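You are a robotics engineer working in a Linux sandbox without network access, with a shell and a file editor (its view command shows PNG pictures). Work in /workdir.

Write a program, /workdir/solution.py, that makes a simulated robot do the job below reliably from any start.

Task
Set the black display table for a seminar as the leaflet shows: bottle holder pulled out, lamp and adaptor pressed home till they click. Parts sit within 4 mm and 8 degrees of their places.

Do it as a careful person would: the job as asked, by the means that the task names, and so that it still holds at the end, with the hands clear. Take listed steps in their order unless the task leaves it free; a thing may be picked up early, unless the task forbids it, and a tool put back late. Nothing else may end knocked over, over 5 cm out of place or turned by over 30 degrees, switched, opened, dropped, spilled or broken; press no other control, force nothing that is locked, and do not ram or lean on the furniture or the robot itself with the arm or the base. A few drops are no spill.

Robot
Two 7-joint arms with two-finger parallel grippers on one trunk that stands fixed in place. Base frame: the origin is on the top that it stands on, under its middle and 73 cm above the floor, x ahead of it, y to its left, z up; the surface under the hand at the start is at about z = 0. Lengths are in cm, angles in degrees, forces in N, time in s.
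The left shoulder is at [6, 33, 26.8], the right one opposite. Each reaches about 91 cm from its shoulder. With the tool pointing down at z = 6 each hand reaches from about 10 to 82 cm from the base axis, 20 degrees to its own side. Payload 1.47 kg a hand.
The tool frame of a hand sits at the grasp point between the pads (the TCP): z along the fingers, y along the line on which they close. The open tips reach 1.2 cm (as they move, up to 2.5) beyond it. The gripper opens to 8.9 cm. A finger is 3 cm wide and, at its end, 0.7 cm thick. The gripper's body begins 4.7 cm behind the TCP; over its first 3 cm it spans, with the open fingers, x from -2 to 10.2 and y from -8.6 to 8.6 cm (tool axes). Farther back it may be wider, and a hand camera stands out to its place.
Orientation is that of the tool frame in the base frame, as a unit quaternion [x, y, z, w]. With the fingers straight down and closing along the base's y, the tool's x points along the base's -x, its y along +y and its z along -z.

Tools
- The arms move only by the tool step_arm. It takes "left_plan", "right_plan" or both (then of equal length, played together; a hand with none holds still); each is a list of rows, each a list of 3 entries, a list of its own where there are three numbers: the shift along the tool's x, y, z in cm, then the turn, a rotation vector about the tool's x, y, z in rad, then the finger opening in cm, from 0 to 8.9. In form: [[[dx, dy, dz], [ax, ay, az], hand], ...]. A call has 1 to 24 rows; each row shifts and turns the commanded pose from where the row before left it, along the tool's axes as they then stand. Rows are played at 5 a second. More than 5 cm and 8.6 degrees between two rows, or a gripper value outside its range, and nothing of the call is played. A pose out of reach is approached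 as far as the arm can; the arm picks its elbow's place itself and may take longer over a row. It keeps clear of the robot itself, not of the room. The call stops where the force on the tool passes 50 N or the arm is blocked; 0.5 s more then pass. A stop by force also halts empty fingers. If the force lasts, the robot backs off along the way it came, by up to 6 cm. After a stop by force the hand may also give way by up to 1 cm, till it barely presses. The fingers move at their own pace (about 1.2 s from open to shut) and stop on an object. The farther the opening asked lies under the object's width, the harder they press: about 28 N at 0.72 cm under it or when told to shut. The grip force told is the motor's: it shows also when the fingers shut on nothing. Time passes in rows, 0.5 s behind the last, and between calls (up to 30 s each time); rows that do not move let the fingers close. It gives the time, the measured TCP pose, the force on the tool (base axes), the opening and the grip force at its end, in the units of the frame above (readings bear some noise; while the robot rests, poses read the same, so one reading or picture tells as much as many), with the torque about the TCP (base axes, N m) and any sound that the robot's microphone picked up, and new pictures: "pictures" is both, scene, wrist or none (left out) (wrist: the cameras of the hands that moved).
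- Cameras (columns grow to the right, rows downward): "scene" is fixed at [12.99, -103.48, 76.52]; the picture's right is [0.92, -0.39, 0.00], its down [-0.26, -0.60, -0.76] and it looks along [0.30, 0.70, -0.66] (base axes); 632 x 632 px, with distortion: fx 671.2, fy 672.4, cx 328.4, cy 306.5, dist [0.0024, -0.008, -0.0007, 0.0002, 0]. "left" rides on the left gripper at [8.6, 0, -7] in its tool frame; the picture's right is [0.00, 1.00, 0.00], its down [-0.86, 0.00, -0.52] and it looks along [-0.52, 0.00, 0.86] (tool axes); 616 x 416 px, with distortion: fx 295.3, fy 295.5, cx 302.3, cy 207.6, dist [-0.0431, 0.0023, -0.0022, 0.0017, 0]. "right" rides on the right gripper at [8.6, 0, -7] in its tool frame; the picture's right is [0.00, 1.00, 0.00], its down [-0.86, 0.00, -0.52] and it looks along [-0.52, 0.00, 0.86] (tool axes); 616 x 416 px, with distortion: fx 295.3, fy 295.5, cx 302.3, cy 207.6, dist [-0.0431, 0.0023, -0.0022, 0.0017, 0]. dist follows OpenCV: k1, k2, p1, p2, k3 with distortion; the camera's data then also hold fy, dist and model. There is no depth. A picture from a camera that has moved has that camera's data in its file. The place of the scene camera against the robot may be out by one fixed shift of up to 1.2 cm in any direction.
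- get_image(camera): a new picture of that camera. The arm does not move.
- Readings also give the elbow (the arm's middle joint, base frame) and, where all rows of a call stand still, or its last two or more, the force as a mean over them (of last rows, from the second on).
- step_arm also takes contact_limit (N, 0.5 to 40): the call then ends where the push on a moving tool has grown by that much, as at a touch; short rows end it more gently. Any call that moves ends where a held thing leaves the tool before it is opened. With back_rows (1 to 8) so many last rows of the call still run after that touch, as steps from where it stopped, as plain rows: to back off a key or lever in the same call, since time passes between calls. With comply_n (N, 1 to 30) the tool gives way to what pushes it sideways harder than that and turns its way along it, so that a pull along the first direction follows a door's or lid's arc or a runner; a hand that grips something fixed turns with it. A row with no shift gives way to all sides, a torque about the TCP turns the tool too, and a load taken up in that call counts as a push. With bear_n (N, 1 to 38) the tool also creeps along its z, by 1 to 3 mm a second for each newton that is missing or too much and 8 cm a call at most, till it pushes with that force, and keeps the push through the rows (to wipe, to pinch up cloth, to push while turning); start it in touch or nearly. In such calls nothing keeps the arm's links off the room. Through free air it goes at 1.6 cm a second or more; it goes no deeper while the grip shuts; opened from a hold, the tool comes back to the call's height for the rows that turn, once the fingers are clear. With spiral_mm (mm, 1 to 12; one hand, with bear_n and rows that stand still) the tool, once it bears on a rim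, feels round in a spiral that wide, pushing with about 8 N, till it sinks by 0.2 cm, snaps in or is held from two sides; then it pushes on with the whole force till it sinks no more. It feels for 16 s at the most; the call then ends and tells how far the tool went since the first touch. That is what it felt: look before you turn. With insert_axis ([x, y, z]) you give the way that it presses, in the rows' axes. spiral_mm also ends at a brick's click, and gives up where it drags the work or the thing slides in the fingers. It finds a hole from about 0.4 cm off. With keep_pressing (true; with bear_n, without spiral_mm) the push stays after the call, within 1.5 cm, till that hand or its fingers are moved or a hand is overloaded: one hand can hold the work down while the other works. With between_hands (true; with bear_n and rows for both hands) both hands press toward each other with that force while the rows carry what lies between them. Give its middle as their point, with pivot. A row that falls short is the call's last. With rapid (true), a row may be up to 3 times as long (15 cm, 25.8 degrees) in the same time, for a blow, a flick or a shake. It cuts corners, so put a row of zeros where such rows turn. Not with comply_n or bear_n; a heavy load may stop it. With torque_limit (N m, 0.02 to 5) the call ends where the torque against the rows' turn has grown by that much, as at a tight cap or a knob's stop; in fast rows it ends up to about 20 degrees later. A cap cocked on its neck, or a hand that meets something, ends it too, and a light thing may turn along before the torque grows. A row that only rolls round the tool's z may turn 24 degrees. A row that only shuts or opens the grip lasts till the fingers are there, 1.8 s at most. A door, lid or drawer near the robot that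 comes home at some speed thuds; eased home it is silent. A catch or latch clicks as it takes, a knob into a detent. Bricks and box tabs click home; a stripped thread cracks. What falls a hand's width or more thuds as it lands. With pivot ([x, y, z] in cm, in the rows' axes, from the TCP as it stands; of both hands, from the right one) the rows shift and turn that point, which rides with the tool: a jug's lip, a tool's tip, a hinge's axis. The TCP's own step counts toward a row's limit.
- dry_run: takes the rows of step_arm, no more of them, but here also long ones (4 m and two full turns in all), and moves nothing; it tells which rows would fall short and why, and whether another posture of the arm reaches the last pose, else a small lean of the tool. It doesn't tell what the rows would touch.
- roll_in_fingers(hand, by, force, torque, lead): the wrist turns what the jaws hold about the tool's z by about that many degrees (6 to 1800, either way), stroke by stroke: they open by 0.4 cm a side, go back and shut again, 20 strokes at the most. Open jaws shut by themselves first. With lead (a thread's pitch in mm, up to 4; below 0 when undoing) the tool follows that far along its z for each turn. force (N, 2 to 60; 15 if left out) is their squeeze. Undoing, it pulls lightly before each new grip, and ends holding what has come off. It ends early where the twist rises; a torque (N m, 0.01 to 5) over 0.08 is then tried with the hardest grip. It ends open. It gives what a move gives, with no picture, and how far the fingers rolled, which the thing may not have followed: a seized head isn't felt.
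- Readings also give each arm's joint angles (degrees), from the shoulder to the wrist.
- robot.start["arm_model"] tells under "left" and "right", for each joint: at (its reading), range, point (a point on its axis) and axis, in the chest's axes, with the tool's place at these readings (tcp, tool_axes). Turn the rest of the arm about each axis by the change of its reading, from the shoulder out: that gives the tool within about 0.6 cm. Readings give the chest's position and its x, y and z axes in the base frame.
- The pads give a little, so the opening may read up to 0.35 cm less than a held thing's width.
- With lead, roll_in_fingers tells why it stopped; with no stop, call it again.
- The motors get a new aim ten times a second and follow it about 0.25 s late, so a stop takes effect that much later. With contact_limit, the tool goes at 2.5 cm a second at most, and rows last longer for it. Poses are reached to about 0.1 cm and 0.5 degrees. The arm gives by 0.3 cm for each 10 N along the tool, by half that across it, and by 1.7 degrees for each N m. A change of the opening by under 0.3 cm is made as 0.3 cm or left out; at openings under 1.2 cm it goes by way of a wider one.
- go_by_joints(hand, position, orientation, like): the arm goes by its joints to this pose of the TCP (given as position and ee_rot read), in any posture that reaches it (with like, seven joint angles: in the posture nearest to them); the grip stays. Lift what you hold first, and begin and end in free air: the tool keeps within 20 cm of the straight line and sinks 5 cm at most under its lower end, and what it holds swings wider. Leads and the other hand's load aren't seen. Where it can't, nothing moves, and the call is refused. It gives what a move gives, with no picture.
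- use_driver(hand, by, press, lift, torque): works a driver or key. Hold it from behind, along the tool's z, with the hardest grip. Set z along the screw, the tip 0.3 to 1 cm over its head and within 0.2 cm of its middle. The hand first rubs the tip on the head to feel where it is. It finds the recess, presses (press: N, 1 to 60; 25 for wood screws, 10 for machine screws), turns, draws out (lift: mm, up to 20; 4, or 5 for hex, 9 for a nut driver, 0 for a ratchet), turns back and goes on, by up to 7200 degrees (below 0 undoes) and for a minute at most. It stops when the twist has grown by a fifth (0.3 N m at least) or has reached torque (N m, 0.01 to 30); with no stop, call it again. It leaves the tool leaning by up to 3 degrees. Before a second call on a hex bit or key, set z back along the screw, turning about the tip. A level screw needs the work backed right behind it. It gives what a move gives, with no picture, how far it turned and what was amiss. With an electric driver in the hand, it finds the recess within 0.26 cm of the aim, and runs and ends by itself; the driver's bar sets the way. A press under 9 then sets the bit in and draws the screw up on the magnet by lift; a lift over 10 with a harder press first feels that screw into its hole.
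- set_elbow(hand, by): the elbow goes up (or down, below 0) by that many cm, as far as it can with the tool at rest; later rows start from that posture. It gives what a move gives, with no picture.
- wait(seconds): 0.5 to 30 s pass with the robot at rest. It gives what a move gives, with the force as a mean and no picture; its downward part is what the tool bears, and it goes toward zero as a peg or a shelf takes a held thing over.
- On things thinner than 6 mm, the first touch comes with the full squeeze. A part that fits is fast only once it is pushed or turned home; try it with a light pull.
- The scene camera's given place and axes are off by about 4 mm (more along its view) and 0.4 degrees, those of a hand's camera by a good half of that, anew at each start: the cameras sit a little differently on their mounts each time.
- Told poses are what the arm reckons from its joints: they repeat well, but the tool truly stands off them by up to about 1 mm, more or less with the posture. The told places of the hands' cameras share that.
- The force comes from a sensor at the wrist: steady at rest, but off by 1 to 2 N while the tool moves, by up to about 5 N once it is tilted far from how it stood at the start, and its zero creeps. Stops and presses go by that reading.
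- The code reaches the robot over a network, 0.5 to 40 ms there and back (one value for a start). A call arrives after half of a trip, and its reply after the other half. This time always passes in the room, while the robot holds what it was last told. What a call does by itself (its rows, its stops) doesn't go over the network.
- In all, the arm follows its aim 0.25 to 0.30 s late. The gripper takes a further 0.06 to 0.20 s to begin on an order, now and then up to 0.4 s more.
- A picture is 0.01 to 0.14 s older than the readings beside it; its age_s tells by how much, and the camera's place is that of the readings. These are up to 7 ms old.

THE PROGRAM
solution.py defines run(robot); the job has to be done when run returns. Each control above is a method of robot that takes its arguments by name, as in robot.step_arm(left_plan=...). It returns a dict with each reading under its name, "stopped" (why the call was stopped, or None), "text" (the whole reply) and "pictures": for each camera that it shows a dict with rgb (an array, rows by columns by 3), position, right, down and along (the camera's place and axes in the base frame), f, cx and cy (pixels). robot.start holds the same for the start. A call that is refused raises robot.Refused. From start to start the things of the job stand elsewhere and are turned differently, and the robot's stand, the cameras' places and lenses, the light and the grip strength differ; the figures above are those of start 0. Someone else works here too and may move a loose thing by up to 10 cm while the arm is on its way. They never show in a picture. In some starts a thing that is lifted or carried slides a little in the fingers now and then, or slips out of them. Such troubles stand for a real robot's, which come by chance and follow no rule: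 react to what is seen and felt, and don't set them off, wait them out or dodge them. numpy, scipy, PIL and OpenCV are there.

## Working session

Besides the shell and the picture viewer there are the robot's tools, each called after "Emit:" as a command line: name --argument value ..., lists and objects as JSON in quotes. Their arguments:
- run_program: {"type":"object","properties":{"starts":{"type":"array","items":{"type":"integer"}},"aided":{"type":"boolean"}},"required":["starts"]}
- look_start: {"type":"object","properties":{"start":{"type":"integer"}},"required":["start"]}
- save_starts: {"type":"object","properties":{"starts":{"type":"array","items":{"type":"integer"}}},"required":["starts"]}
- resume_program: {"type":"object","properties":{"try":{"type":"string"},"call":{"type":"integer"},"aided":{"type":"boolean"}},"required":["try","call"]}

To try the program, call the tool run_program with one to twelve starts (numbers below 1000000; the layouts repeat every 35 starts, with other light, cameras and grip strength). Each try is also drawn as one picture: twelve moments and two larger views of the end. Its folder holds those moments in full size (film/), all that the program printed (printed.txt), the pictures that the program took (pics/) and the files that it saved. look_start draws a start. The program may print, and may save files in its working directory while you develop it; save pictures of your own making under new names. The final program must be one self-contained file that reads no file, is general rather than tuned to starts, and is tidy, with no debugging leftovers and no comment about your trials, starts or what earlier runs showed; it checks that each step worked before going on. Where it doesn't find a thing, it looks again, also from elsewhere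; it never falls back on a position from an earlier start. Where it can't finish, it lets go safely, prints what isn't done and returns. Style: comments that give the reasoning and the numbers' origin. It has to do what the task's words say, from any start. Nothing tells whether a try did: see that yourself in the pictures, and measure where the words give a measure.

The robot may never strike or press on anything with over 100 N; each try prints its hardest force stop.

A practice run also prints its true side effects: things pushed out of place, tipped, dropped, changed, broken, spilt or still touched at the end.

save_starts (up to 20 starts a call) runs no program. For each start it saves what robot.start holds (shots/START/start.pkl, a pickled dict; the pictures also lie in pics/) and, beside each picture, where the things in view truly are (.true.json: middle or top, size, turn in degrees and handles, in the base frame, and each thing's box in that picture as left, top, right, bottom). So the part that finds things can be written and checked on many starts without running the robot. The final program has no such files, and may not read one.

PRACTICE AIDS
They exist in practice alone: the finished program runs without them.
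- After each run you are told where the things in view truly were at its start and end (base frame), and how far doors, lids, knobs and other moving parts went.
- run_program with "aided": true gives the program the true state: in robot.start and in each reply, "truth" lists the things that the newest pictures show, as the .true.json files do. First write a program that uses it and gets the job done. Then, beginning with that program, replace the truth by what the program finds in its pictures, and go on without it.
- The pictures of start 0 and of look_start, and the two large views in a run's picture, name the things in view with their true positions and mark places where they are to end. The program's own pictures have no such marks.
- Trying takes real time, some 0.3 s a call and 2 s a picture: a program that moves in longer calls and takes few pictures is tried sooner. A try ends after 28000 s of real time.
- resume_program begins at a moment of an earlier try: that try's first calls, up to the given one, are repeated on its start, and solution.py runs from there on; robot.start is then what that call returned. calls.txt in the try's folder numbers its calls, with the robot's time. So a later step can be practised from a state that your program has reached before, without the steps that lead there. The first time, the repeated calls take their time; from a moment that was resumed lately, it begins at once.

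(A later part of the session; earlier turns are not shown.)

```bash
cd /workdir; cat src/10_geometry.py src/20_shapes.py src/30_camera.py
```

```text
import collections
import contextlib
import functools
import heapq
import itertools

import cv2
import numpy as np
from scipy.spatial.transform import Rotation

HANDS = ("left", "right")
UP = np.array([0.0, 0.0, 1.0])


class Trouble(Exception):
    """A step did not work; the message says what was seen or felt."""


class Blocked(Trouble):
    """The robot would not make a move, or did not get to its end."""


class Struck(Trouble):
    """The arm hit something in what was taken for free air."""


# ---------------------------------------------------------------------------
# Poses: 4 x 4 matrices, lengths in cm, angles in degrees unless named otherwise
# ---------------------------------------------------------------------------

def at(x=0.0, y=0.0, z=0.0):
    pose = np.eye(4)
    pose[:3, 3] = x, y, z
    return pose


def turn(axis, degrees):
    i, j = {"x": (1, 2), "y": (2, 0), "z": (0, 1)}[axis]
    c, s = np.cos(np.radians(degrees)), np.sin(np.radians(degrees))
    pose = np.eye(4)
    pose[i, i], pose[i, j], pose[j, i], pose[j, j] = c, -s, s, c
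    return pose


def flat(x, y, yaw, z=0.0):
    return at(x, y, z) @ turn("z", yaw)


def raised(pose, by, up=UP):
    return at(*by * up) @ pose


def twist(six):
    """The pose made of a shift (cm) and a rotation vector (rad)."""
    pose = at(*six[:3])
    pose[:3, :3] = cv2.Rodrigues(np.array(six[3:], float))[0]
    return pose


def rotation_vector(pose):
    return cv2.Rodrigues(np.ascontiguousarray(pose[:3, :3]))[0].ravel()


def inverse(pose):
    back = np.eye(4)
    back[:3, :3] = pose[:3, :3].T
    back[:3, 3] = -pose[:3, :3].T @ pose[:3, 3]
    return back


def carry(pose, points):
    return np.asarray(points, float) @ pose[:3, :3].T + pose[:3, 3]


def place_of(pose):
    return pose[:3, 3]


def yaw_of(pose):
    return np.degrees(np.arctan2(pose[1, 0], pose[0, 0]))


def level_frame(pose):
    """The upright frame at the pose whose x lies under the pose's x."""
    return flat(pose[0, 3], pose[1, 3], yaw_of(pose), pose[2, 3])


def length(vectors):
    return np.linalg.norm(vectors, axis=-1)


def unit(vectors):
    return vectors / np.maximum(length(vectors), 1e-9)[..., None]


def gap(a, b):
    """Distance (cm) and angle (degrees) between two poses."""
    return length(place_of(a) - place_of(b)), np.degrees(length(rotation_vector(inverse(a) @ b)))


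def between(a, b, share):
    """The pose that share of the way from a to b, along a straight line."""
    pose = a @ twist([0, 0, 0, *(share * rotation_vector(inverse(a) @ b))])
    pose[:3, 3] = place_of(a) + share * (place_of(b) - place_of(a))
    return pose


# Fingers straight down, closing along y, the hand's camera on the robot's side.
DOWN = turn("y", 180)
# ---------------------------------------------------------------------------
# Shapes: what a thing looks like (pieces, marks) and what room it takes (boxes)
# ---------------------------------------------------------------------------

def box_corners(low, high):
    return np.array(list(itertools.product(*zip(low, high))), float)


def ring(radius, z, x=0.0, y=0.0, count=24):
    angle = np.linspace(0, 2 * np.pi, count, endpoint=False)
    return np.column_stack([x + radius * np.cos(angle), y + radius * np.sin(angle), np.full(count, z)])


def oblong(x, y, z, deep, wide):
    """The corners of a level rectangle about (x, y), anticlockwise."""
    return np.array([(x + i * deep / 2, y + j * wide / 2, z) for i, j in ((-1, -1), (1, -1), (1, 1), (-1, 1))])


def along(corners, spacing, closed=True):
    """Evenly spaced points on a polyline, with its direction there."""
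    if closed:
        corners = np.vstack([corners, corners[:1]])
    legs = np.diff(corners, axis=0)
    ends = np.cumsum(length(legs))
    count = max(2, int(round(ends[-1] / spacing)))
    way = (np.arange(count) + 0.5) * ends[-1] / count
    leg = np.searchsorted(ends, way)
    directions = unit(legs[leg])
    return corners[leg + 1] - (ends[leg] - way)[:, None] * directions, directions


class Piece:
    """A convex piece of a thing: the hull of its corners."""

    def __init__(self, corners, paint=None):
        self.corners, self.paint = np.array(corners, float), paint

    @classmethod
    def box(cls, low, high, paint=None, radii=0.05):
        """A box whose edges are rounded, by one radius or by one for each axis."""
        ball = np.vstack([ring(np.cos(angle), np.sin(angle), count=16) for angle in np.radians(range(-90, 91, 30))])
        return cls(np.vstack([corner + ball * radii for corner in
                              box_corners(np.add(low, radii), np.subtract(high, radii))]), paint)

    @classmethod
    def rod(cls, levels, paint=None, x=0.0):
        """A round, upright piece, given by pairs of radius and height."""
        return cls(np.vstack([ring(radius, z, x) for radius, z in levels]), paint)


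class Mark:
    """A line on a face, anticlockwise about the face's normal; without a normal, a band
    round a rod. paint is the colour on its left, or 'light' or 'dark' if that side is
    just the lighter or darker one."""

    def __init__(self, corners, paint=None, normal=UP, closed=True):
        self.corners, self.paint = np.array(corners, float), paint
        self.normal, self.closed = normal, closed


class Lines:
    """Points on the lines that a camera sees of a shape, in the shape's frame."""

    def __init__(self, points, directions, outward, paints):
        self.points, self.directions, self.outward, self.paints = points, directions, outward, paints

    def only(self, keep):
        return Lines(self.points[keep], self.directions[keep], self.outward[keep], self.paints[keep])

    def __len__(self):
        return len(self.points)


class Shape:
    """faces are level Marks of one colour each, by which the thing is sought from above."""

    def __init__(self, pieces=(), marks=(), faces=(), spacing=0.3):
        self.pieces, self.marks, self.faces, self.spacing = list(pieces), list(marks), faces, spacing
        self.middle = np.vstack([part.corners for part in self.pieces + self.marks]).mean(axis=0)

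    def lines(self, eye):
        """The pieces' outlines and the marks that face the eye."""
        ahead = unit(self.middle - eye)
        across = unit(np.cross(ahead, np.eye(3)[np.argmin(np.abs(ahead))]))
        screen = np.array([across, np.cross(ahead, across)]).T

        def on_screen(points):
            return (points - eye) @ screen / np.maximum((points - eye) @ ahead, 0.5)[:, None]

        found, hulls = [], []
        for piece in self.pieces:
            order = cv2.convexHull(on_screen(piece.corners).astype(np.float32), returnPoints=False).ravel()
            points, directions = along(piece.corners[order], self.spacing)
            outward = unit(np.cross(directions, points - eye))
            outward *= np.sign(((points - piece.corners.mean(axis=0)) * outward).sum(axis=1))[:, None]
            found.append([points, directions, outward, piece.paint])
            hulls.append(on_screen(piece.corners[order]))
        # Where two pieces overlap in the picture, neither shows an outline.
        for i, part in enumerate(found):
            spots = on_screen(part[0] + 0.1 * part[2])
            free = np.ones(len(spots), bool)
            for hull in hulls[:i] + hulls[i + 1:]:
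                side, reach = np.roll(hull, -1, axis=0) - hull, spots[:, None] - hull
                free &= (side[:, 0] * reach[..., 1] - side[:, 1] * reach[..., 0] < 0).any(axis=1)
            part[:3] = [column[free] for column in part[:3]]
        for mark in self.marks:
            points, directions = along(mark.corners, self.spacing, mark.closed)
            normals = unit(points * [1, 1, 0]) if mark.normal is None else np.tile(mark.normal, (len(points), 1))
            facing = (unit(eye - points) * normals).sum(axis=1) > 0.25
            found.append([points[facing], directions[facing], np.cross(directions, normals)[facing], mark.paint])
        return Lines(*(np.vstack([part[i] for part in found]) for i in range(3)),
                     np.concatenate([np.full(len(part[0]), part[3] or "", "U8") for part in found]))

    def faces_lying(self, turned, paints):
        """The faces that it shows to the sky when it is turned so; paints has its pieces' colours."""
        faces = []
        for paint in dict.fromkeys(paints):
            corners = carry(turned, np.vstack([piece.corners for piece, own in zip(self.pieces, paints) if own == paint]))
            rim = cv2.convexHull(corners[:, :2].astype(np.float32))[:, 0]
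            faces.append(Mark(np.column_stack([rim, np.full(len(rim), 0.7 * corners[:, 2].max())]), paint))
        return faces


class Box:
    """A box from low to high in the frame pose, its upright edges rounded by corner."""

    def __init__(self, low, high, corner=0.0, pose=np.eye(4)):
        self.low, self.high = np.array(low, float), np.array(high, float)
        self.corner, self.pose = corner, pose

    def placed(self, pose):
        return Box(self.low, self.high, self.corner, pose @ self.pose)

    @property
    def corners(self):
        return carry(self.pose, box_corners(self.low, self.high))

    def hides(self, eye, points, margin=0.0):
        """Which of the points lie behind this box, seen from the eye."""
        back = inverse(self.pose)
        start = carry(back, eye)
        ray = carry(back, points) - start
        ray[np.abs(ray) < 1e-9] = 1e-9
        one, other = (self.low - margin - start) / ray, (self.high + margin - start) / ray
        enter, leave = np.minimum(one, other).max(axis=1), np.maximum(one, other).min(axis=1)
        return (enter < leave) & (leave > 0) & (enter < 1 - (0.05 + 2 * margin) / length(ray))

    def spheres(self):
        """The box filled with spheres, for a thing that the hand carries."""
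        size = self.high - self.low
        radius = max(min(size.min() / 2, 0.8), min(self.corner, size.min() / 2))
        steps = [np.linspace(low + radius, high - radius, int(np.ceil((high - low - 2 * radius) / 1.5 - 1e-6)) + 1)
                 for low, high in zip(self.low, self.high)]
        centres = carry(self.pose, list(itertools.product(*steps)))
        return np.column_stack([centres, np.full(len(centres), radius)])


def beyond(a, b):
    """The distance from a square corner, of a point that lies a and b outside its two sides."""
    return np.sqrt(np.maximum(a, 0) ** 2 + np.maximum(b, 0) ** 2) + np.minimum(np.maximum(a, b), 0)


class Obstacles:
    """Boxes, stacked so that many spheres can be tested against them at once."""

    def __init__(self, boxes):
        backs = np.array([at(*-(box.low + box.high) / 2) @ inverse(box.pose) for box in boxes])
        self.turns, self.shifts = backs[:, :3, :3].transpose(1, 2, 0).copy(), backs[:, :3, 3].T[:, None]
        self.corners = np.array([box.corner for box in boxes])
        self.halves = np.array([(box.high - box.low) / 2 - [box.corner, box.corner, 0] for box in boxes]).T[:, None]

    def clearances(self, spheres):
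        """Each sphere's distance from each box; below 0 inside."""
        spheres = spheres.reshape(-1, 4)
        x, y, z = np.abs(spheres[:, :3] @ self.turns + self.shifts) - self.halves
        return beyond(beyond(x, y) - self.corners, z) - spheres[:, 3:]
# ---------------------------------------------------------------------------
# Pictures
# ---------------------------------------------------------------------------

def step_up(value, low, high):
    return np.clip((value - low) / (high - low), 0, 1)


def paint_map(rgb, paint):
    """How well each pixel matches a colour, 0 to 1; rgb is balanced so that the white
    socket plate reads 200. Log ratios hold in light and shade alike. Each limit lies
    between the part's own ratio and the worktop's: green - red -0.11, green - blue 0.19."""
    red, green, blue = np.moveaxis(np.log(rgb + 6.0), -1, 0)
    if paint == "green":
        return step_up(green - red, -0.09, -0.02) * step_up(green - blue, 0.28, 0.5)
    if paint == "blue":
        return step_up(green - red, 0.05, 0.22) * step_up(blue - green, 0.12, 0.27)
    if paint == "purple":
        return step_up(red - green, 0.05, 0.18) * step_up(blue - green, 0.15, 0.5)
    if paint == "teal":
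        return step_up(green - red, 0.3, 0.5) * step_up(blue - green, 0.25, 0.12)
    if paint == "red":
        return step_up(red - green, 0.14, 0.24) * step_up(np.abs(green - blue), 0.16, 0.07)
    if paint == "timber":
        return step_up(red - green, 0.14, 0.18) * step_up(green - blue, 0.18, 0.26)
    if paint == "water":
        return step_up(blue - red, 0.05, 0.2)
    if paint == "warm":
        return step_up(red - blue, 0.1, 0.25)
    if paint == "white":
        return step_up(np.hypot(red - green, green - blue), 0.17, 0.07) * step_up(green, 4.3, 4.8)
    return step_up(green, 4.7, 4.25)  # black


def pick(image, pixels):
    """The image's values at sub-pixel places of any shape."""
    spots = pixels.reshape(-1, 2).astype(np.float32)
    # OpenCV takes maps of fewer than 32767 columns only.
    padded = np.resize(spots, (-(-len(spots) // 1024), 1024, 2))
    values = cv2.remap(image, padded, None, cv2.INTER_LINEAR, borderMode=cv2.BORDER_REPLICATE)
    return values.reshape(-1, *image.shape[2:])[:len(spots)].reshape(*pixels.shape[:-1], *image.shape[2:])


class Camera:
    """What is learned about one camera: the error of its mount and its colour cast."""

    def __init__(self):
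        self.error = np.eye(4)
        self.gain = None


def finger_boxes(opening):
    """The fingers and their links as they hide things from the hand's camera."""
    half, tip = opening / 2, tip_reach(opening)
    boxes = []
    for side in (np.eye(4), turn("z", 180)):
        boxes += [Box((-1.7, half, tip - 1.4), (1.7, half + 0.85, tip + 0.12), pose=side),
                  Box((-1.75, half, tip - 4.0), (1.75, half + 1.45, tip - 1.1), pose=side),
                  Box((-1.9, half, -9), (1.9, half + 5, tip - 3.2), pose=side)]
    return boxes + [Box((-3.5, -5.4, -15), (3.0, 5.4, -4.2))]


class Shot:
    """One picture of a hand's camera. The fingers and the robot's body hide part of it."""

    def __init__(self, picture, camera, tool, opening, body):
        self.camera, self.tool = camera, tool
        self.raw = picture["rgb"]
        self.focal = np.array([picture["f"], picture.get("fy", picture["f"])])
        self.centre = np.array([picture["cx"], picture["cy"]])
        self.dist = np.array(picture.get("dist", np.zeros(5)), float)
        self.told = at(*picture["position"])
        self.told[:3, :3] = Rotation.from_matrix(
            np.column_stack([picture["right"], picture["down"], picture["along"]])).as_matrix()
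        self.own = [box.placed(tool) for box in finger_boxes(opening)]
        self.smooth = cv2.GaussianBlur(self.raw.astype(np.float32), (0, 0), 0.6)
        self.maps = {}
        if camera.gain is None:
            # Till the socket plate has been seen, the palest things stand in for it.
            pixels = self.smooth.reshape(-1, 3)
            palest = pixels.min(axis=1)
            camera.gain = 200 / np.median(pixels[palest >= np.percentile(palest, 88)], axis=0)
        # The picture's corners lie 52 degrees off its middle.
        centres = body[:, :3] - self.eye
        self.body = body[centres @ self.pose[:3, 2] + body[:, 3] > 0.6 * length(centres)]

    @property
    def pose(self):
        return self.told @ self.camera.error

    @property
    def eye(self):
        return place_of(self.pose)

    def painted(self, paint):
        key = (paint, *self.camera.gain)
        if key not in self.maps:
            self.maps[key] = paint_map(self.smooth * self.camera.gain, paint).astype(np.float32)
        return self.maps[key]

    def project(self, points):
        local = carry(inverse(self.pose), points)
        # Far outside the picture the lens model folds back, so such rays are clipped.
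        x, y = np.moveaxis(np.clip(local[..., :2] / np.maximum(local[..., 2:], 0.1), -1.8, 1.8), -1, 0)
        k1, k2, p1, p2, k3 = self.dist
        r2 = x * x + y * y
        radial = 1 + r2 * (k1 + r2 * (k2 + r2 * k3))
        return self.centre + self.focal * np.stack([x * radial + 2 * p1 * x * y + p2 * (r2 + 2 * x * x),
                                                    y * radial + 2 * p2 * x * y + p1 * (r2 + 2 * y * y)], axis=-1)

    def sees(self, points, boxes=(), border=4):
        """Which points are in the picture and not behind the fingers or the boxes."""
        points = np.atleast_2d(points)
        pixels = self.project(points)
        seen = ((pixels > border) & (pixels < np.array(self.raw.shape[1::-1]) - 1 - border)).all(axis=1)
        seen &= (points - self.eye) @ self.pose[:3, 2] > 2
        for box, margin in [(box, 0.0) for box in self.own] + [(box, 0.15) for box in boxes]:
            seen[seen] = ~box.hides(self.eye, points[seen], margin)
        rays, centres = points[seen] - self.eye, self.body[:, :3] - self.eye
        ahead = unit(rays) @ centres.T
        seen[seen] = ~((ahead > 0) & (ahead < length(rays)[:, None])
                       & ((centres ** 2).sum(axis=1) - ahead ** 2 < self.body[:, 3] ** 2)).any(axis=1)
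        return seen

    def lines(self, shape, pose, boxes):
        """The lines of the shape that this picture should show."""
        lines = shape.lines(carry(inverse(pose), self.eye))
        if not len(lines):
            return lines
        return lines.only(self.sees(carry(pose, lines.points + 0.02 * lines.outward), boxes))

    def draw(self, lines, pose):
        """The lines' pixels, and unit vectors across them that point outward."""
        pixels = self.project(carry(pose, lines.points))
        onward = unit(self.project(carry(pose, lines.points + 0.02 * lines.directions)) - pixels)
        across = onward[:, ::-1] * [1, -1]
        outward = self.project(carry(pose, lines.points + 0.02 * lines.outward)) - pixels
        return pixels, across * np.where((across * outward).sum(axis=1) < 0, -1, 1)[:, None]

    def edge_strength(self, pixels, across, paints, reach):
        """Offsets across each line (pixels), and how much each looks like its edge."""
        offsets = np.arange(-reach - 2, reach + 2.1, 0.5)
        spots = pixels[:, None] + offsets[:, None] * across[:, None]
        sideways = 1.2 * across[:, None, ::-1] * [1, -1]
        colour = sum(pick(self.smooth, spots + k * sideways) for k in (-1, 0, 1)) / 3
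        change = colour[:, 5:-3] - colour[:, 3:-5]
        # Contrast counts against the brightness there; 25 levels keep grain in the dark down.
        strength = length(change) / (length(colour[:, 1:-7] + colour[:, 7:-1]) / 2 + 25)
        for paint in set(paints) - {""}:
            rows = paints == paint
            if paint in ("light", "dark"):
                strength[rows] *= (change[rows].sum(axis=-1) < 0) == (paint == "light")
            else:
                match = pick(self.painted(paint), spots[rows])
                strength[rows] *= 0.25 + 0.75 * np.clip(match[:, :-8] - match[:, 8:], 0, 1)
        return offsets[4:-4], strength

    def edges(self, pixels, across, paints, reach):
        """The best edge within reach across each line: its offset, and a weight 0 to 1."""
        offsets, strength = self.edge_strength(pixels, across, paints, reach + 0.5)
        before, middle, after = strength[:, :-2], strength[:, 1:-1], strength[:, 2:]
        offsets = offsets[1:-1]
        merit = np.sqrt(middle) * (middle >= before) * (middle > after) * np.exp(-0.5 * (offsets / reach) ** 2)
        best = (np.arange(len(pixels)), merit.argmax(axis=1))
        bend = np.minimum(before[best] - 2 * middle[best] + after[best], -1e-9)
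        offset = offsets[best[1]] + 0.25 * np.clip((before[best] - after[best]) / bend, -1, 1)
        return offset, (merit[best] > 0) * step_up(middle[best], 0.015, 0.07)

    def slopes(self, points, across):
        """Pixels across each line for a cm along each base axis."""
        pixels = self.project(points)
        return np.column_stack([((self.project(points + 0.01 * axis) - pixels) * across).sum(axis=1) * 100
                                for axis in np.eye(3)])
```

```bash
cd /workdir; cat src/35_fitting.py src/50_arm.py
```

```text
# ---------------------------------------------------------------------------
# Finding shapes in pictures, and fitting them to the edges there
# ---------------------------------------------------------------------------

# support is the share of the shape's visible lines that lie on edges of the right
# colour, and count how many points of them are visible.
Fit = collections.namedtuple("Fit", "pose support count")
Trace = collections.namedtuple("Trace", "shot points pixels across paints slopes")


def spread(x=0.0, y=0.0, z=0.0, roll=0.0, pitch=0.0, yaw=0.0):
    """How far a pose may be off (one standard deviation), in cm and rad."""
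    return np.maximum([x, y, z, *np.radians([roll, pitch, yaw])], 1e-5)


def traces(shape, pose, shots, boxes):
    """The shape's lines in each of the pictures that shows some."""
    for shot in shots:
        lines = shot.lines(shape, pose, boxes)
        if len(lines) > 3:
            points, (pixels, across) = carry(pose, lines.points), shot.draw(lines, pose)
            yield Trace(shot, points, pixels, across, lines.paints, shot.slopes(points, across))


def lever(trace, frame):
    """Pixels across each line for each cm and rad by which it moves in that frame."""
    local, slopes = carry(inverse(frame), trace.points), trace.slopes @ frame[:3, :3]
    return np.hstack([slopes, np.cross(local, slopes)])


def nearest_edges(trace, reach):
    """The offsets and weights of the edges within reach cm, or 2 pixels, of the lines."""
    pixels = np.ceil(max(2.0, reach * np.median(length(trace.slopes))))
    return trace.shot.edges(trace.pixels, trace.across, trace.paints, pixels)


def robust_step(levers, offsets, weights, moved, spreads):
    """The least squares step onto the edges, with outliers given less and less say."""
    step = np.zeros(len(moved))
    for scale in (3.0, 1.5, 1.0, 0.7, 0.7):
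        weighted = levers.T * (weights / (1 + ((offsets - levers @ step) / scale) ** 2))
        step = np.linalg.solve(weighted @ levers + np.diag(spreads ** -2), weighted @ offsets - moved / spreads ** 2)
    return step


def best_leap(seen, frame, spreads):
    """Of many motions within the spreads, the one that puts most lines on edges.
    This keeps a fit from settling on the nearest edge when that is the wrong one."""
    motions = np.random.default_rng(0).standard_normal((1500, 6)) * np.linspace(0, 1.3, 1500)[:, None] ** 0.3
    merit, count = np.zeros(len(motions)), 0
    for trace in seen:
        shifts = (motions * spreads) @ lever(trace, frame).T
        reach = np.ceil(min(40.0, np.percentile(np.abs(shifts), 99) + 2))
        strength = step_up(trace.shot.edge_strength(trace.pixels, trace.across, trace.paints, reach)[1], 0.015, 0.15)
        blur = 1.5 + reach / 10
        strength = np.pad(cv2.GaussianBlur(strength.astype(np.float32), (31, 1), blur), ((0, 0), (1, 1)))
        columns = np.clip(np.round(2 * (shifts + reach)).astype(int) + 1, 0, strength.shape[1] - 1)
        merit += strength[np.arange(len(strength)), columns].sum(axis=1)
        count += len(strength)
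    return motions[np.argmax(merit / max(count, 1) - 0.002 * (motions ** 2).sum(axis=1))] * spreads


def fit(shape, pose, shots, boxes, spreads, frame=None, leaps=1):
    """Fit the shape to the pictures' edges, starting from pose. The spreads are in frame,
    else along the base's axes at the shape's middle. The boxes hide what is behind them."""
    frame = at(*carry(pose, shape.middle)) if frame is None else frame
    moved, start = np.zeros(6), inverse(frame) @ pose
    for stage, reach in enumerate([None] * leaps + [0.3, 0.15, 0.1]):
        here = frame @ twist(moved)
        seen = list(traces(shape, here @ start, shots, boxes))
        if not seen:
            return Fit(pose, 0.0, 0)
        pivot = at(*place_of(here) - place_of(frame)) @ frame
        if reach is None:
            moved += best_leap(seen, pivot, spreads / 2 ** stage)
        else:
            offsets, weights = np.hstack([nearest_edges(trace, reach) for trace in seen])
            levers = np.vstack([lever(trace, pivot) for trace in seen])
            step = robust_step(levers, offsets, weights, moved, spreads)
            moved += step
    # An edge counts if it lies within a pixel and a half, or within a millimetre.
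    near = np.abs(offsets - levers @ step) < np.maximum(1.5, 0.1 * length(levers[:, :3]))
    painted = np.concatenate([paint_inside(trace) for trace in seen])
    return Fit(frame @ twist(moved) @ start, float((weights * near * painted).mean()), len(weights))


def paint_inside(trace):
    """How well the colour just inside each line matches; 1 where it has no colour."""
    match = np.ones(len(trace.points))
    for paint in set(trace.paints) - {"", "light", "dark"}:
        rows = trace.paints == paint
        match[rows] = pick(trace.shot.painted(paint), (trace.pixels - 2.5 * trace.across)[rows])
    return 0.3 + 0.7 * match


def calibrate(shape, pose, shots, boxes):
    """Fit the cameras' mounts and the place of a shape that stands level, together.
    Seen from all sides, an error of the one cannot pass for an error of the other."""
    cameras = list(dict.fromkeys(shot.camera for shot in shots))
    spreads = np.concatenate([spread(1, 1, yaw=2)] + [spread(0.3, 0.3, 0.3, 0.4, 0.4, 0.4)] * len(cameras))
    moved, start = np.zeros(len(spreads)), pose
    for reach in (0.6, 0.4, 0.25, 0.15, 0.1):
        levers, edges = [], []
        for trace in traces(shape, pose, shots, boxes):
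            levers.append(np.hstack([lever(trace, pose)] + [
                -lever(trace, trace.shot.pose) * (camera is trace.shot.camera) for camera in cameras]))
            edges.append(nearest_edges(trace, reach))
        moved += robust_step(np.vstack(levers), *np.hstack(edges), moved, spreads)
        pose = start @ twist(moved[:6])
        for camera, error in zip(cameras, moved[6:].reshape(-1, 6)):
            camera.error = twist(error)
    return pose


def agreement(paint, points, shots, boxes):
    """How well the pictures that show each point agree that it has this colour."""
    votes, views = np.zeros(len(points)), np.zeros(len(points))
    for shot in shots:
        seen = shot.sees(points, boxes)
        if seen.any():
            votes[seen] += pick(shot.painted(paint), shot.project(points[seen]))
            views += seen
    # A place that few pictures show says little either way.
    return (votes + 0.1) / (views + 0.5)


def stencil(corners, cell):
    """Weights that give the mean inside a level outline less the mean just around it."""
    half = int(length(corners[:, :2]).max() / cell) + 5
    inside = np.zeros((2 * half + 1, 2 * half + 1), np.uint8)
    cv2.fillConvexPoly(inside, np.round((corners[:, 1::-1] / cell + half) * 16).astype(np.int32), 1, shift=4)
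    around = cv2.dilate(inside, np.ones((9, 9), np.uint8)) - inside
    return inside / inside.sum() - around / around.sum()


def sightings(faces, yaws, area, level, shots, boxes):
    """The likeliest level poses, at that height and within the Box area, for a thing with
    these faces; each with its merit, 0 to 1. The pictures are laid over each other at the height of each face:
    there alone they agree on that face's colour, and its outline is sought in that."""
    cell = max(0.25, min(np.ptp(face.corners[:, :2], axis=0).min() for face in faces) / 20)
    grid = np.stack(np.meshgrid(*(np.arange(area.low[i], area.high[i], cell) for i in (0, 1)), level,
                                indexing="ij"), axis=-1)[:, :, 0]
    merits = 0
    for face in faces:
        points = carry(area.pose, grid.reshape(-1, 3)) + face.corners[0, 2] * UP
        agreed = agreement(face.paint, points, shots, boxes).reshape(grid.shape[:2])
        merits += np.array([cv2.filter2D(agreed, -1, stencil(carry(turn("z", yaw), face.corners), cell))
                            for yaw in yaws]) / len(faces)
    merit, turned, found = merits.max(axis=0), merits.argmax(axis=0), []
    while len(found) < 4 and merit.max() > 0.25:
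        best = np.unravel_index(merit.argmax(), merit.shape)
        found.append((area.pose @ flat(*grid[best][:2], yaws[turned[best]], level), merit[best]))
        merit[length(grid - grid[best]) < 2.5] = 0
    return found
# ---------------------------------------------------------------------------
# The arms' kinematics and outline
# ---------------------------------------------------------------------------

WIDE = 8.9
JOINT_ROOM = 5    # degrees; the robot refuses joint moves that end 2 degrees from a limit


def tip_reach(opening):
    """How far the tips stand beyond the TCP: the fingers swing on 5.5 cm links,
    from 1.2 cm when open to 2.5 cm when shut."""
    return np.sqrt(5.5 ** 2 - (opening / 2 - 0.9) ** 2) - 3.0


@functools.lru_cache(maxsize=64)
def hand_spheres(opening):
    """The hand as spheres (x, y, z, radius) in the tool frame, sized from pictures
    of one hand taken by the other. The first FINGER_SPHERES are the pads."""
    half, tip = opening / 2, tip_reach(opening)
    spheres = []
    for side in (-1, 1):
        spheres += [(x, side * (half + 0.35), tip - back, 0.35)
                    for x in (-1.15, -0.4, 0.4, 1.15) for back in (0.35, 1.0)]
        spheres += [(x, side * (half + 0.65), tip - back, 0.65)
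                    for x in (-0.95, 0, 0.95) for back in (1.9, 2.9)]
    for side in (-1, 1):
        knuckle = np.array([half + 1.2, tip - 4.3])
        corner = np.array([4.1 + 0.39 * opening, -4.3 - 0.033 * opening ** 2])
        spheres += [(x, side * (half + 1.0), tip - 4.1, 1.0) for x in (-0.6, 0.6)]
        for share in (0.35, 0.7, 1.0):
            y, z = knuckle + share * (corner - knuckle)
            spheres.append((0, side * y, z, 0.75 + 0.4 * share))
        spheres.append((0, side * (corner[0] + 4.5) / 2, (corner[1] - 8.5) / 2, 1.1))
        spheres += [(x, side * y, -5.9, 1.5) for x in (-1.3, 1.3) for y in (1.3, 3.8)]
        spheres += [(0, side * 2.1, -9.0, 3.3), (0, side * 1.3, -12.5, 3.8),
                    (-4.2, side * 0.8, -9.5, 2.3)]
    spheres += [(9.4, 0, -7.8, 2.1), (7.0, 0, -9.8, 1.2), (5.0, 0, -11.2, 1.2), (0, -4.3, -16.5, 1.3)]
    spheres += [(0, 0, z, 4.0) for z in (-16, -19, -22, -25)]
    return np.array(spheres)


FINGER_SPHERES = 28


def moved_spheres(pose, spheres):
    """The spheres carried to a pose, or to each of a stack of poses."""
    centres = spheres[:, :3] @ np.swapaxes(pose[..., :3, :3], -1, -2) + pose[..., None, :3, 3]
    return np.concatenate([centres, np.broadcast_to(spheres[:, 3:], centres.shape[:-1] + (1,))], axis=-1)


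class Chain:
    """One arm's joints, from robot.start['arm_model']. Angles in rad."""

    def __init__(self, start, hand):
        model = start["arm_model"][hand]
        chest = at(*start["chest position"])
        chest[:3, :3] = np.array(start["chest axes"], float).T
        self.zero = np.radians(model["at"])
        self.low, self.high = np.radians(model["range"]).T
        self.points = carry(chest, model["point"])
        self.axes = unit(np.array(model["axis"]) @ chest[:3, :3].T)
        self.tool = at(*carry(chest, model["tcp"]))
        self.tool[:3, :3] = Rotation.from_matrix(
            chest[:3, :3] @ np.array(model["tool_axes"]).T).as_matrix()
        self.cross = np.array([np.cross(np.eye(3), axis) for axis in self.axes])
        self.shoulder = self.points[0]
        # The arms are mirror images: one counts its odd joints the other way.
        self.sense = np.sign(self.axes[0, 2])

    def forward(self, joints):
        """The tool's pose, and a point on each joint's axis with that axis.
        joints may also be a stack of postures."""
        angle = (joints - self.zero)[..., None, None]
        steps = np.zeros(joints.shape + (4, 4))
        steps[..., :3, :3] = np.eye(3) + np.sin(angle) * self.cross + (1 - np.cos(angle)) * (self.cross @ self.cross)
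        steps[..., :3, 3] = self.points - (steps[..., :3, :3] @ self.points[..., None])[..., 0]
        steps[..., 3, 3] = 1
        for i in range(1, 7):
            steps[..., i, :, :] = steps[..., i - 1, :, :] @ steps[..., i, :, :]
        turns = steps[..., :3, :3]
        return (steps[..., 6, :, :] @ self.tool, (turns @ self.points[..., None])[..., 0] + steps[..., :3, 3],
                (turns @ self.axes[..., None])[..., 0])

    def follow(self, pose, joints):
        """The joints near the given ones that put the tool at pose, else None.
        Joint 3, which swings the elbow, stays."""
        joints, free = joints.copy(), [0, 1, 3, 4, 5, 6]
        for _ in range(25):
            tool, points, axes = self.forward(joints)
            # 30 cm, about a link's length, weighs as much as one radian.
            error = np.r_[(place_of(pose) - place_of(tool)) / 30,
                          rotation_vector(pose[:3, :3] @ tool[:3, :3].T)]
            if length(error) < 1e-3:
                return joints
            (a, b, c), (x, y, z) = axes[free].T, (place_of(tool) - points[free]).T / 30
            slope = np.array([b * z - c * y, c * x - a * z, a * y - b * x, a, b, c])
            step = np.linalg.solve(slope.T @ slope + 1e-4 * np.eye(6), slope.T @ error)
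            joints[free] += step / max(1.0, np.abs(step[:-1]).max() / 0.6)
        return None

    def room(self, joints):
        """Degrees to the nearest joint limit."""
        return np.degrees(min((joints - self.low).min(), (self.high - joints).min()))

    def strain(self, joints):
        """0 for an easy posture. Near a limit or full stretch the robot begins to
        swing the elbow by itself, which could not be foreseen."""
        room = np.degrees(np.minimum(joints - self.low, self.high - joints))
        stretch = length(self.forward(joints)[1][5] - self.shoulder)
        return 3 * (step_up(room, 22, 4) ** 2).sum() + 2 * step_up(stretch, 66, 72) + abs(joints[2])

    def solve(self, pose, swing=0.0):
        """Elbow-up joints for pose, with joint 3 at swing degrees, else None."""
        wrist = carry(pose, [0, 0, -24.7]) - self.shoulder
        if length(wrist) > 72.5:
            return None
        bearing = np.arctan2(wrist[1], wrist[0])
        swing = np.radians(swing)
        joints = np.array([self.sense * bearing - 0.7 * swing, -0.3, swing, 2.0, 0, 1.4, 0])
        rolled = rotation_vector(inverse(self.forward(joints)[0]) @ pose)[2]
        joints[6] = self.sense * rolled
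        joints = self.follow(pose, joints)
        if joints is None:
            return None
        joints[6] = (joints[6] + np.pi) % (2 * np.pi) - np.pi
        return joints if self.room(joints) > JOINT_ROOM else None

    def link_spheres(self, points, axes):
        """The links as spheres, from the foot out. Each link bulges to one side."""
        shoulder, top, elbow, wrist = (points[..., i, :] for i in (1, 2, 3, 5))
        first, second, third = (self.sense * axes[..., i, :] for i in (1, 3, 5))
        upper, fore = unit(top - shoulder), self.sense * axes[..., 4, :]
        rows = [(shoulder - drop * UP, 5.0) for drop in (25, 20, 15, 10, 5)]
        rows += [(shoulder, 5.2), (shoulder + 7.5 * first, 5.0), (shoulder + 7.5 * first + 7 * upper, 4.8),
                 (shoulder + 3 * first + 14 * upper, 5.0), (shoulder + 21 * upper, 4.8),
                 (elbow, 5.0), (elbow - 7 * second, 4.8), ((elbow + wrist - 24 * fore) / 2 - 7 * second, 4.5),
                 (wrist - 23 * fore - 2 * second, 4.6), (wrist - 17 * fore, 4.2),
                 (wrist - 12 * fore - 2 * third, 4.2), (wrist - 6 * fore - 6 * third, 3.8),
                 (wrist - 6 * third, 4.0), (wrist, 4.4)]
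        centres = np.stack([centre for centre, _ in rows], axis=-2)
        radii = np.broadcast_to([[radius] for _, radius in rows], centres.shape[:-1] + (1,))
        return np.concatenate([centres, radii], axis=-1)


# Which of link_spheres belong to the column, to the column and upper arm, and to the forearm.
COLUMN, NEAR_LINKS, FAR_LINKS = slice(0, 5), slice(0, 10), slice(14, None)

# The camera mast between the arms, with its foot.
MAST = np.array([(0, 0, 3, 4.7), (0, 0, 8, 4.0), (4, 0, 11.5, 3.2), (0, 0, 11.5, 3.2), (-6.5, 0, 11.5, 3.4)]
                + [(-15 * share, 0, 12 + 54 * share, 2.0) for share in np.linspace(0, 1, 20)] + [(-11, 0, 79, 6)])


def sphere_gaps(ones, others):
    """For each posture, the least gap between two sets of spheres."""
    x, y, z = (ones[..., :, None, i] - others[..., None, :, i] for i in range(3))
    return (np.sqrt(x * x + y * y + z * z) - ones[..., :, None, 3] - others[..., None, :, 3]).min(axis=(-1, -2))
```

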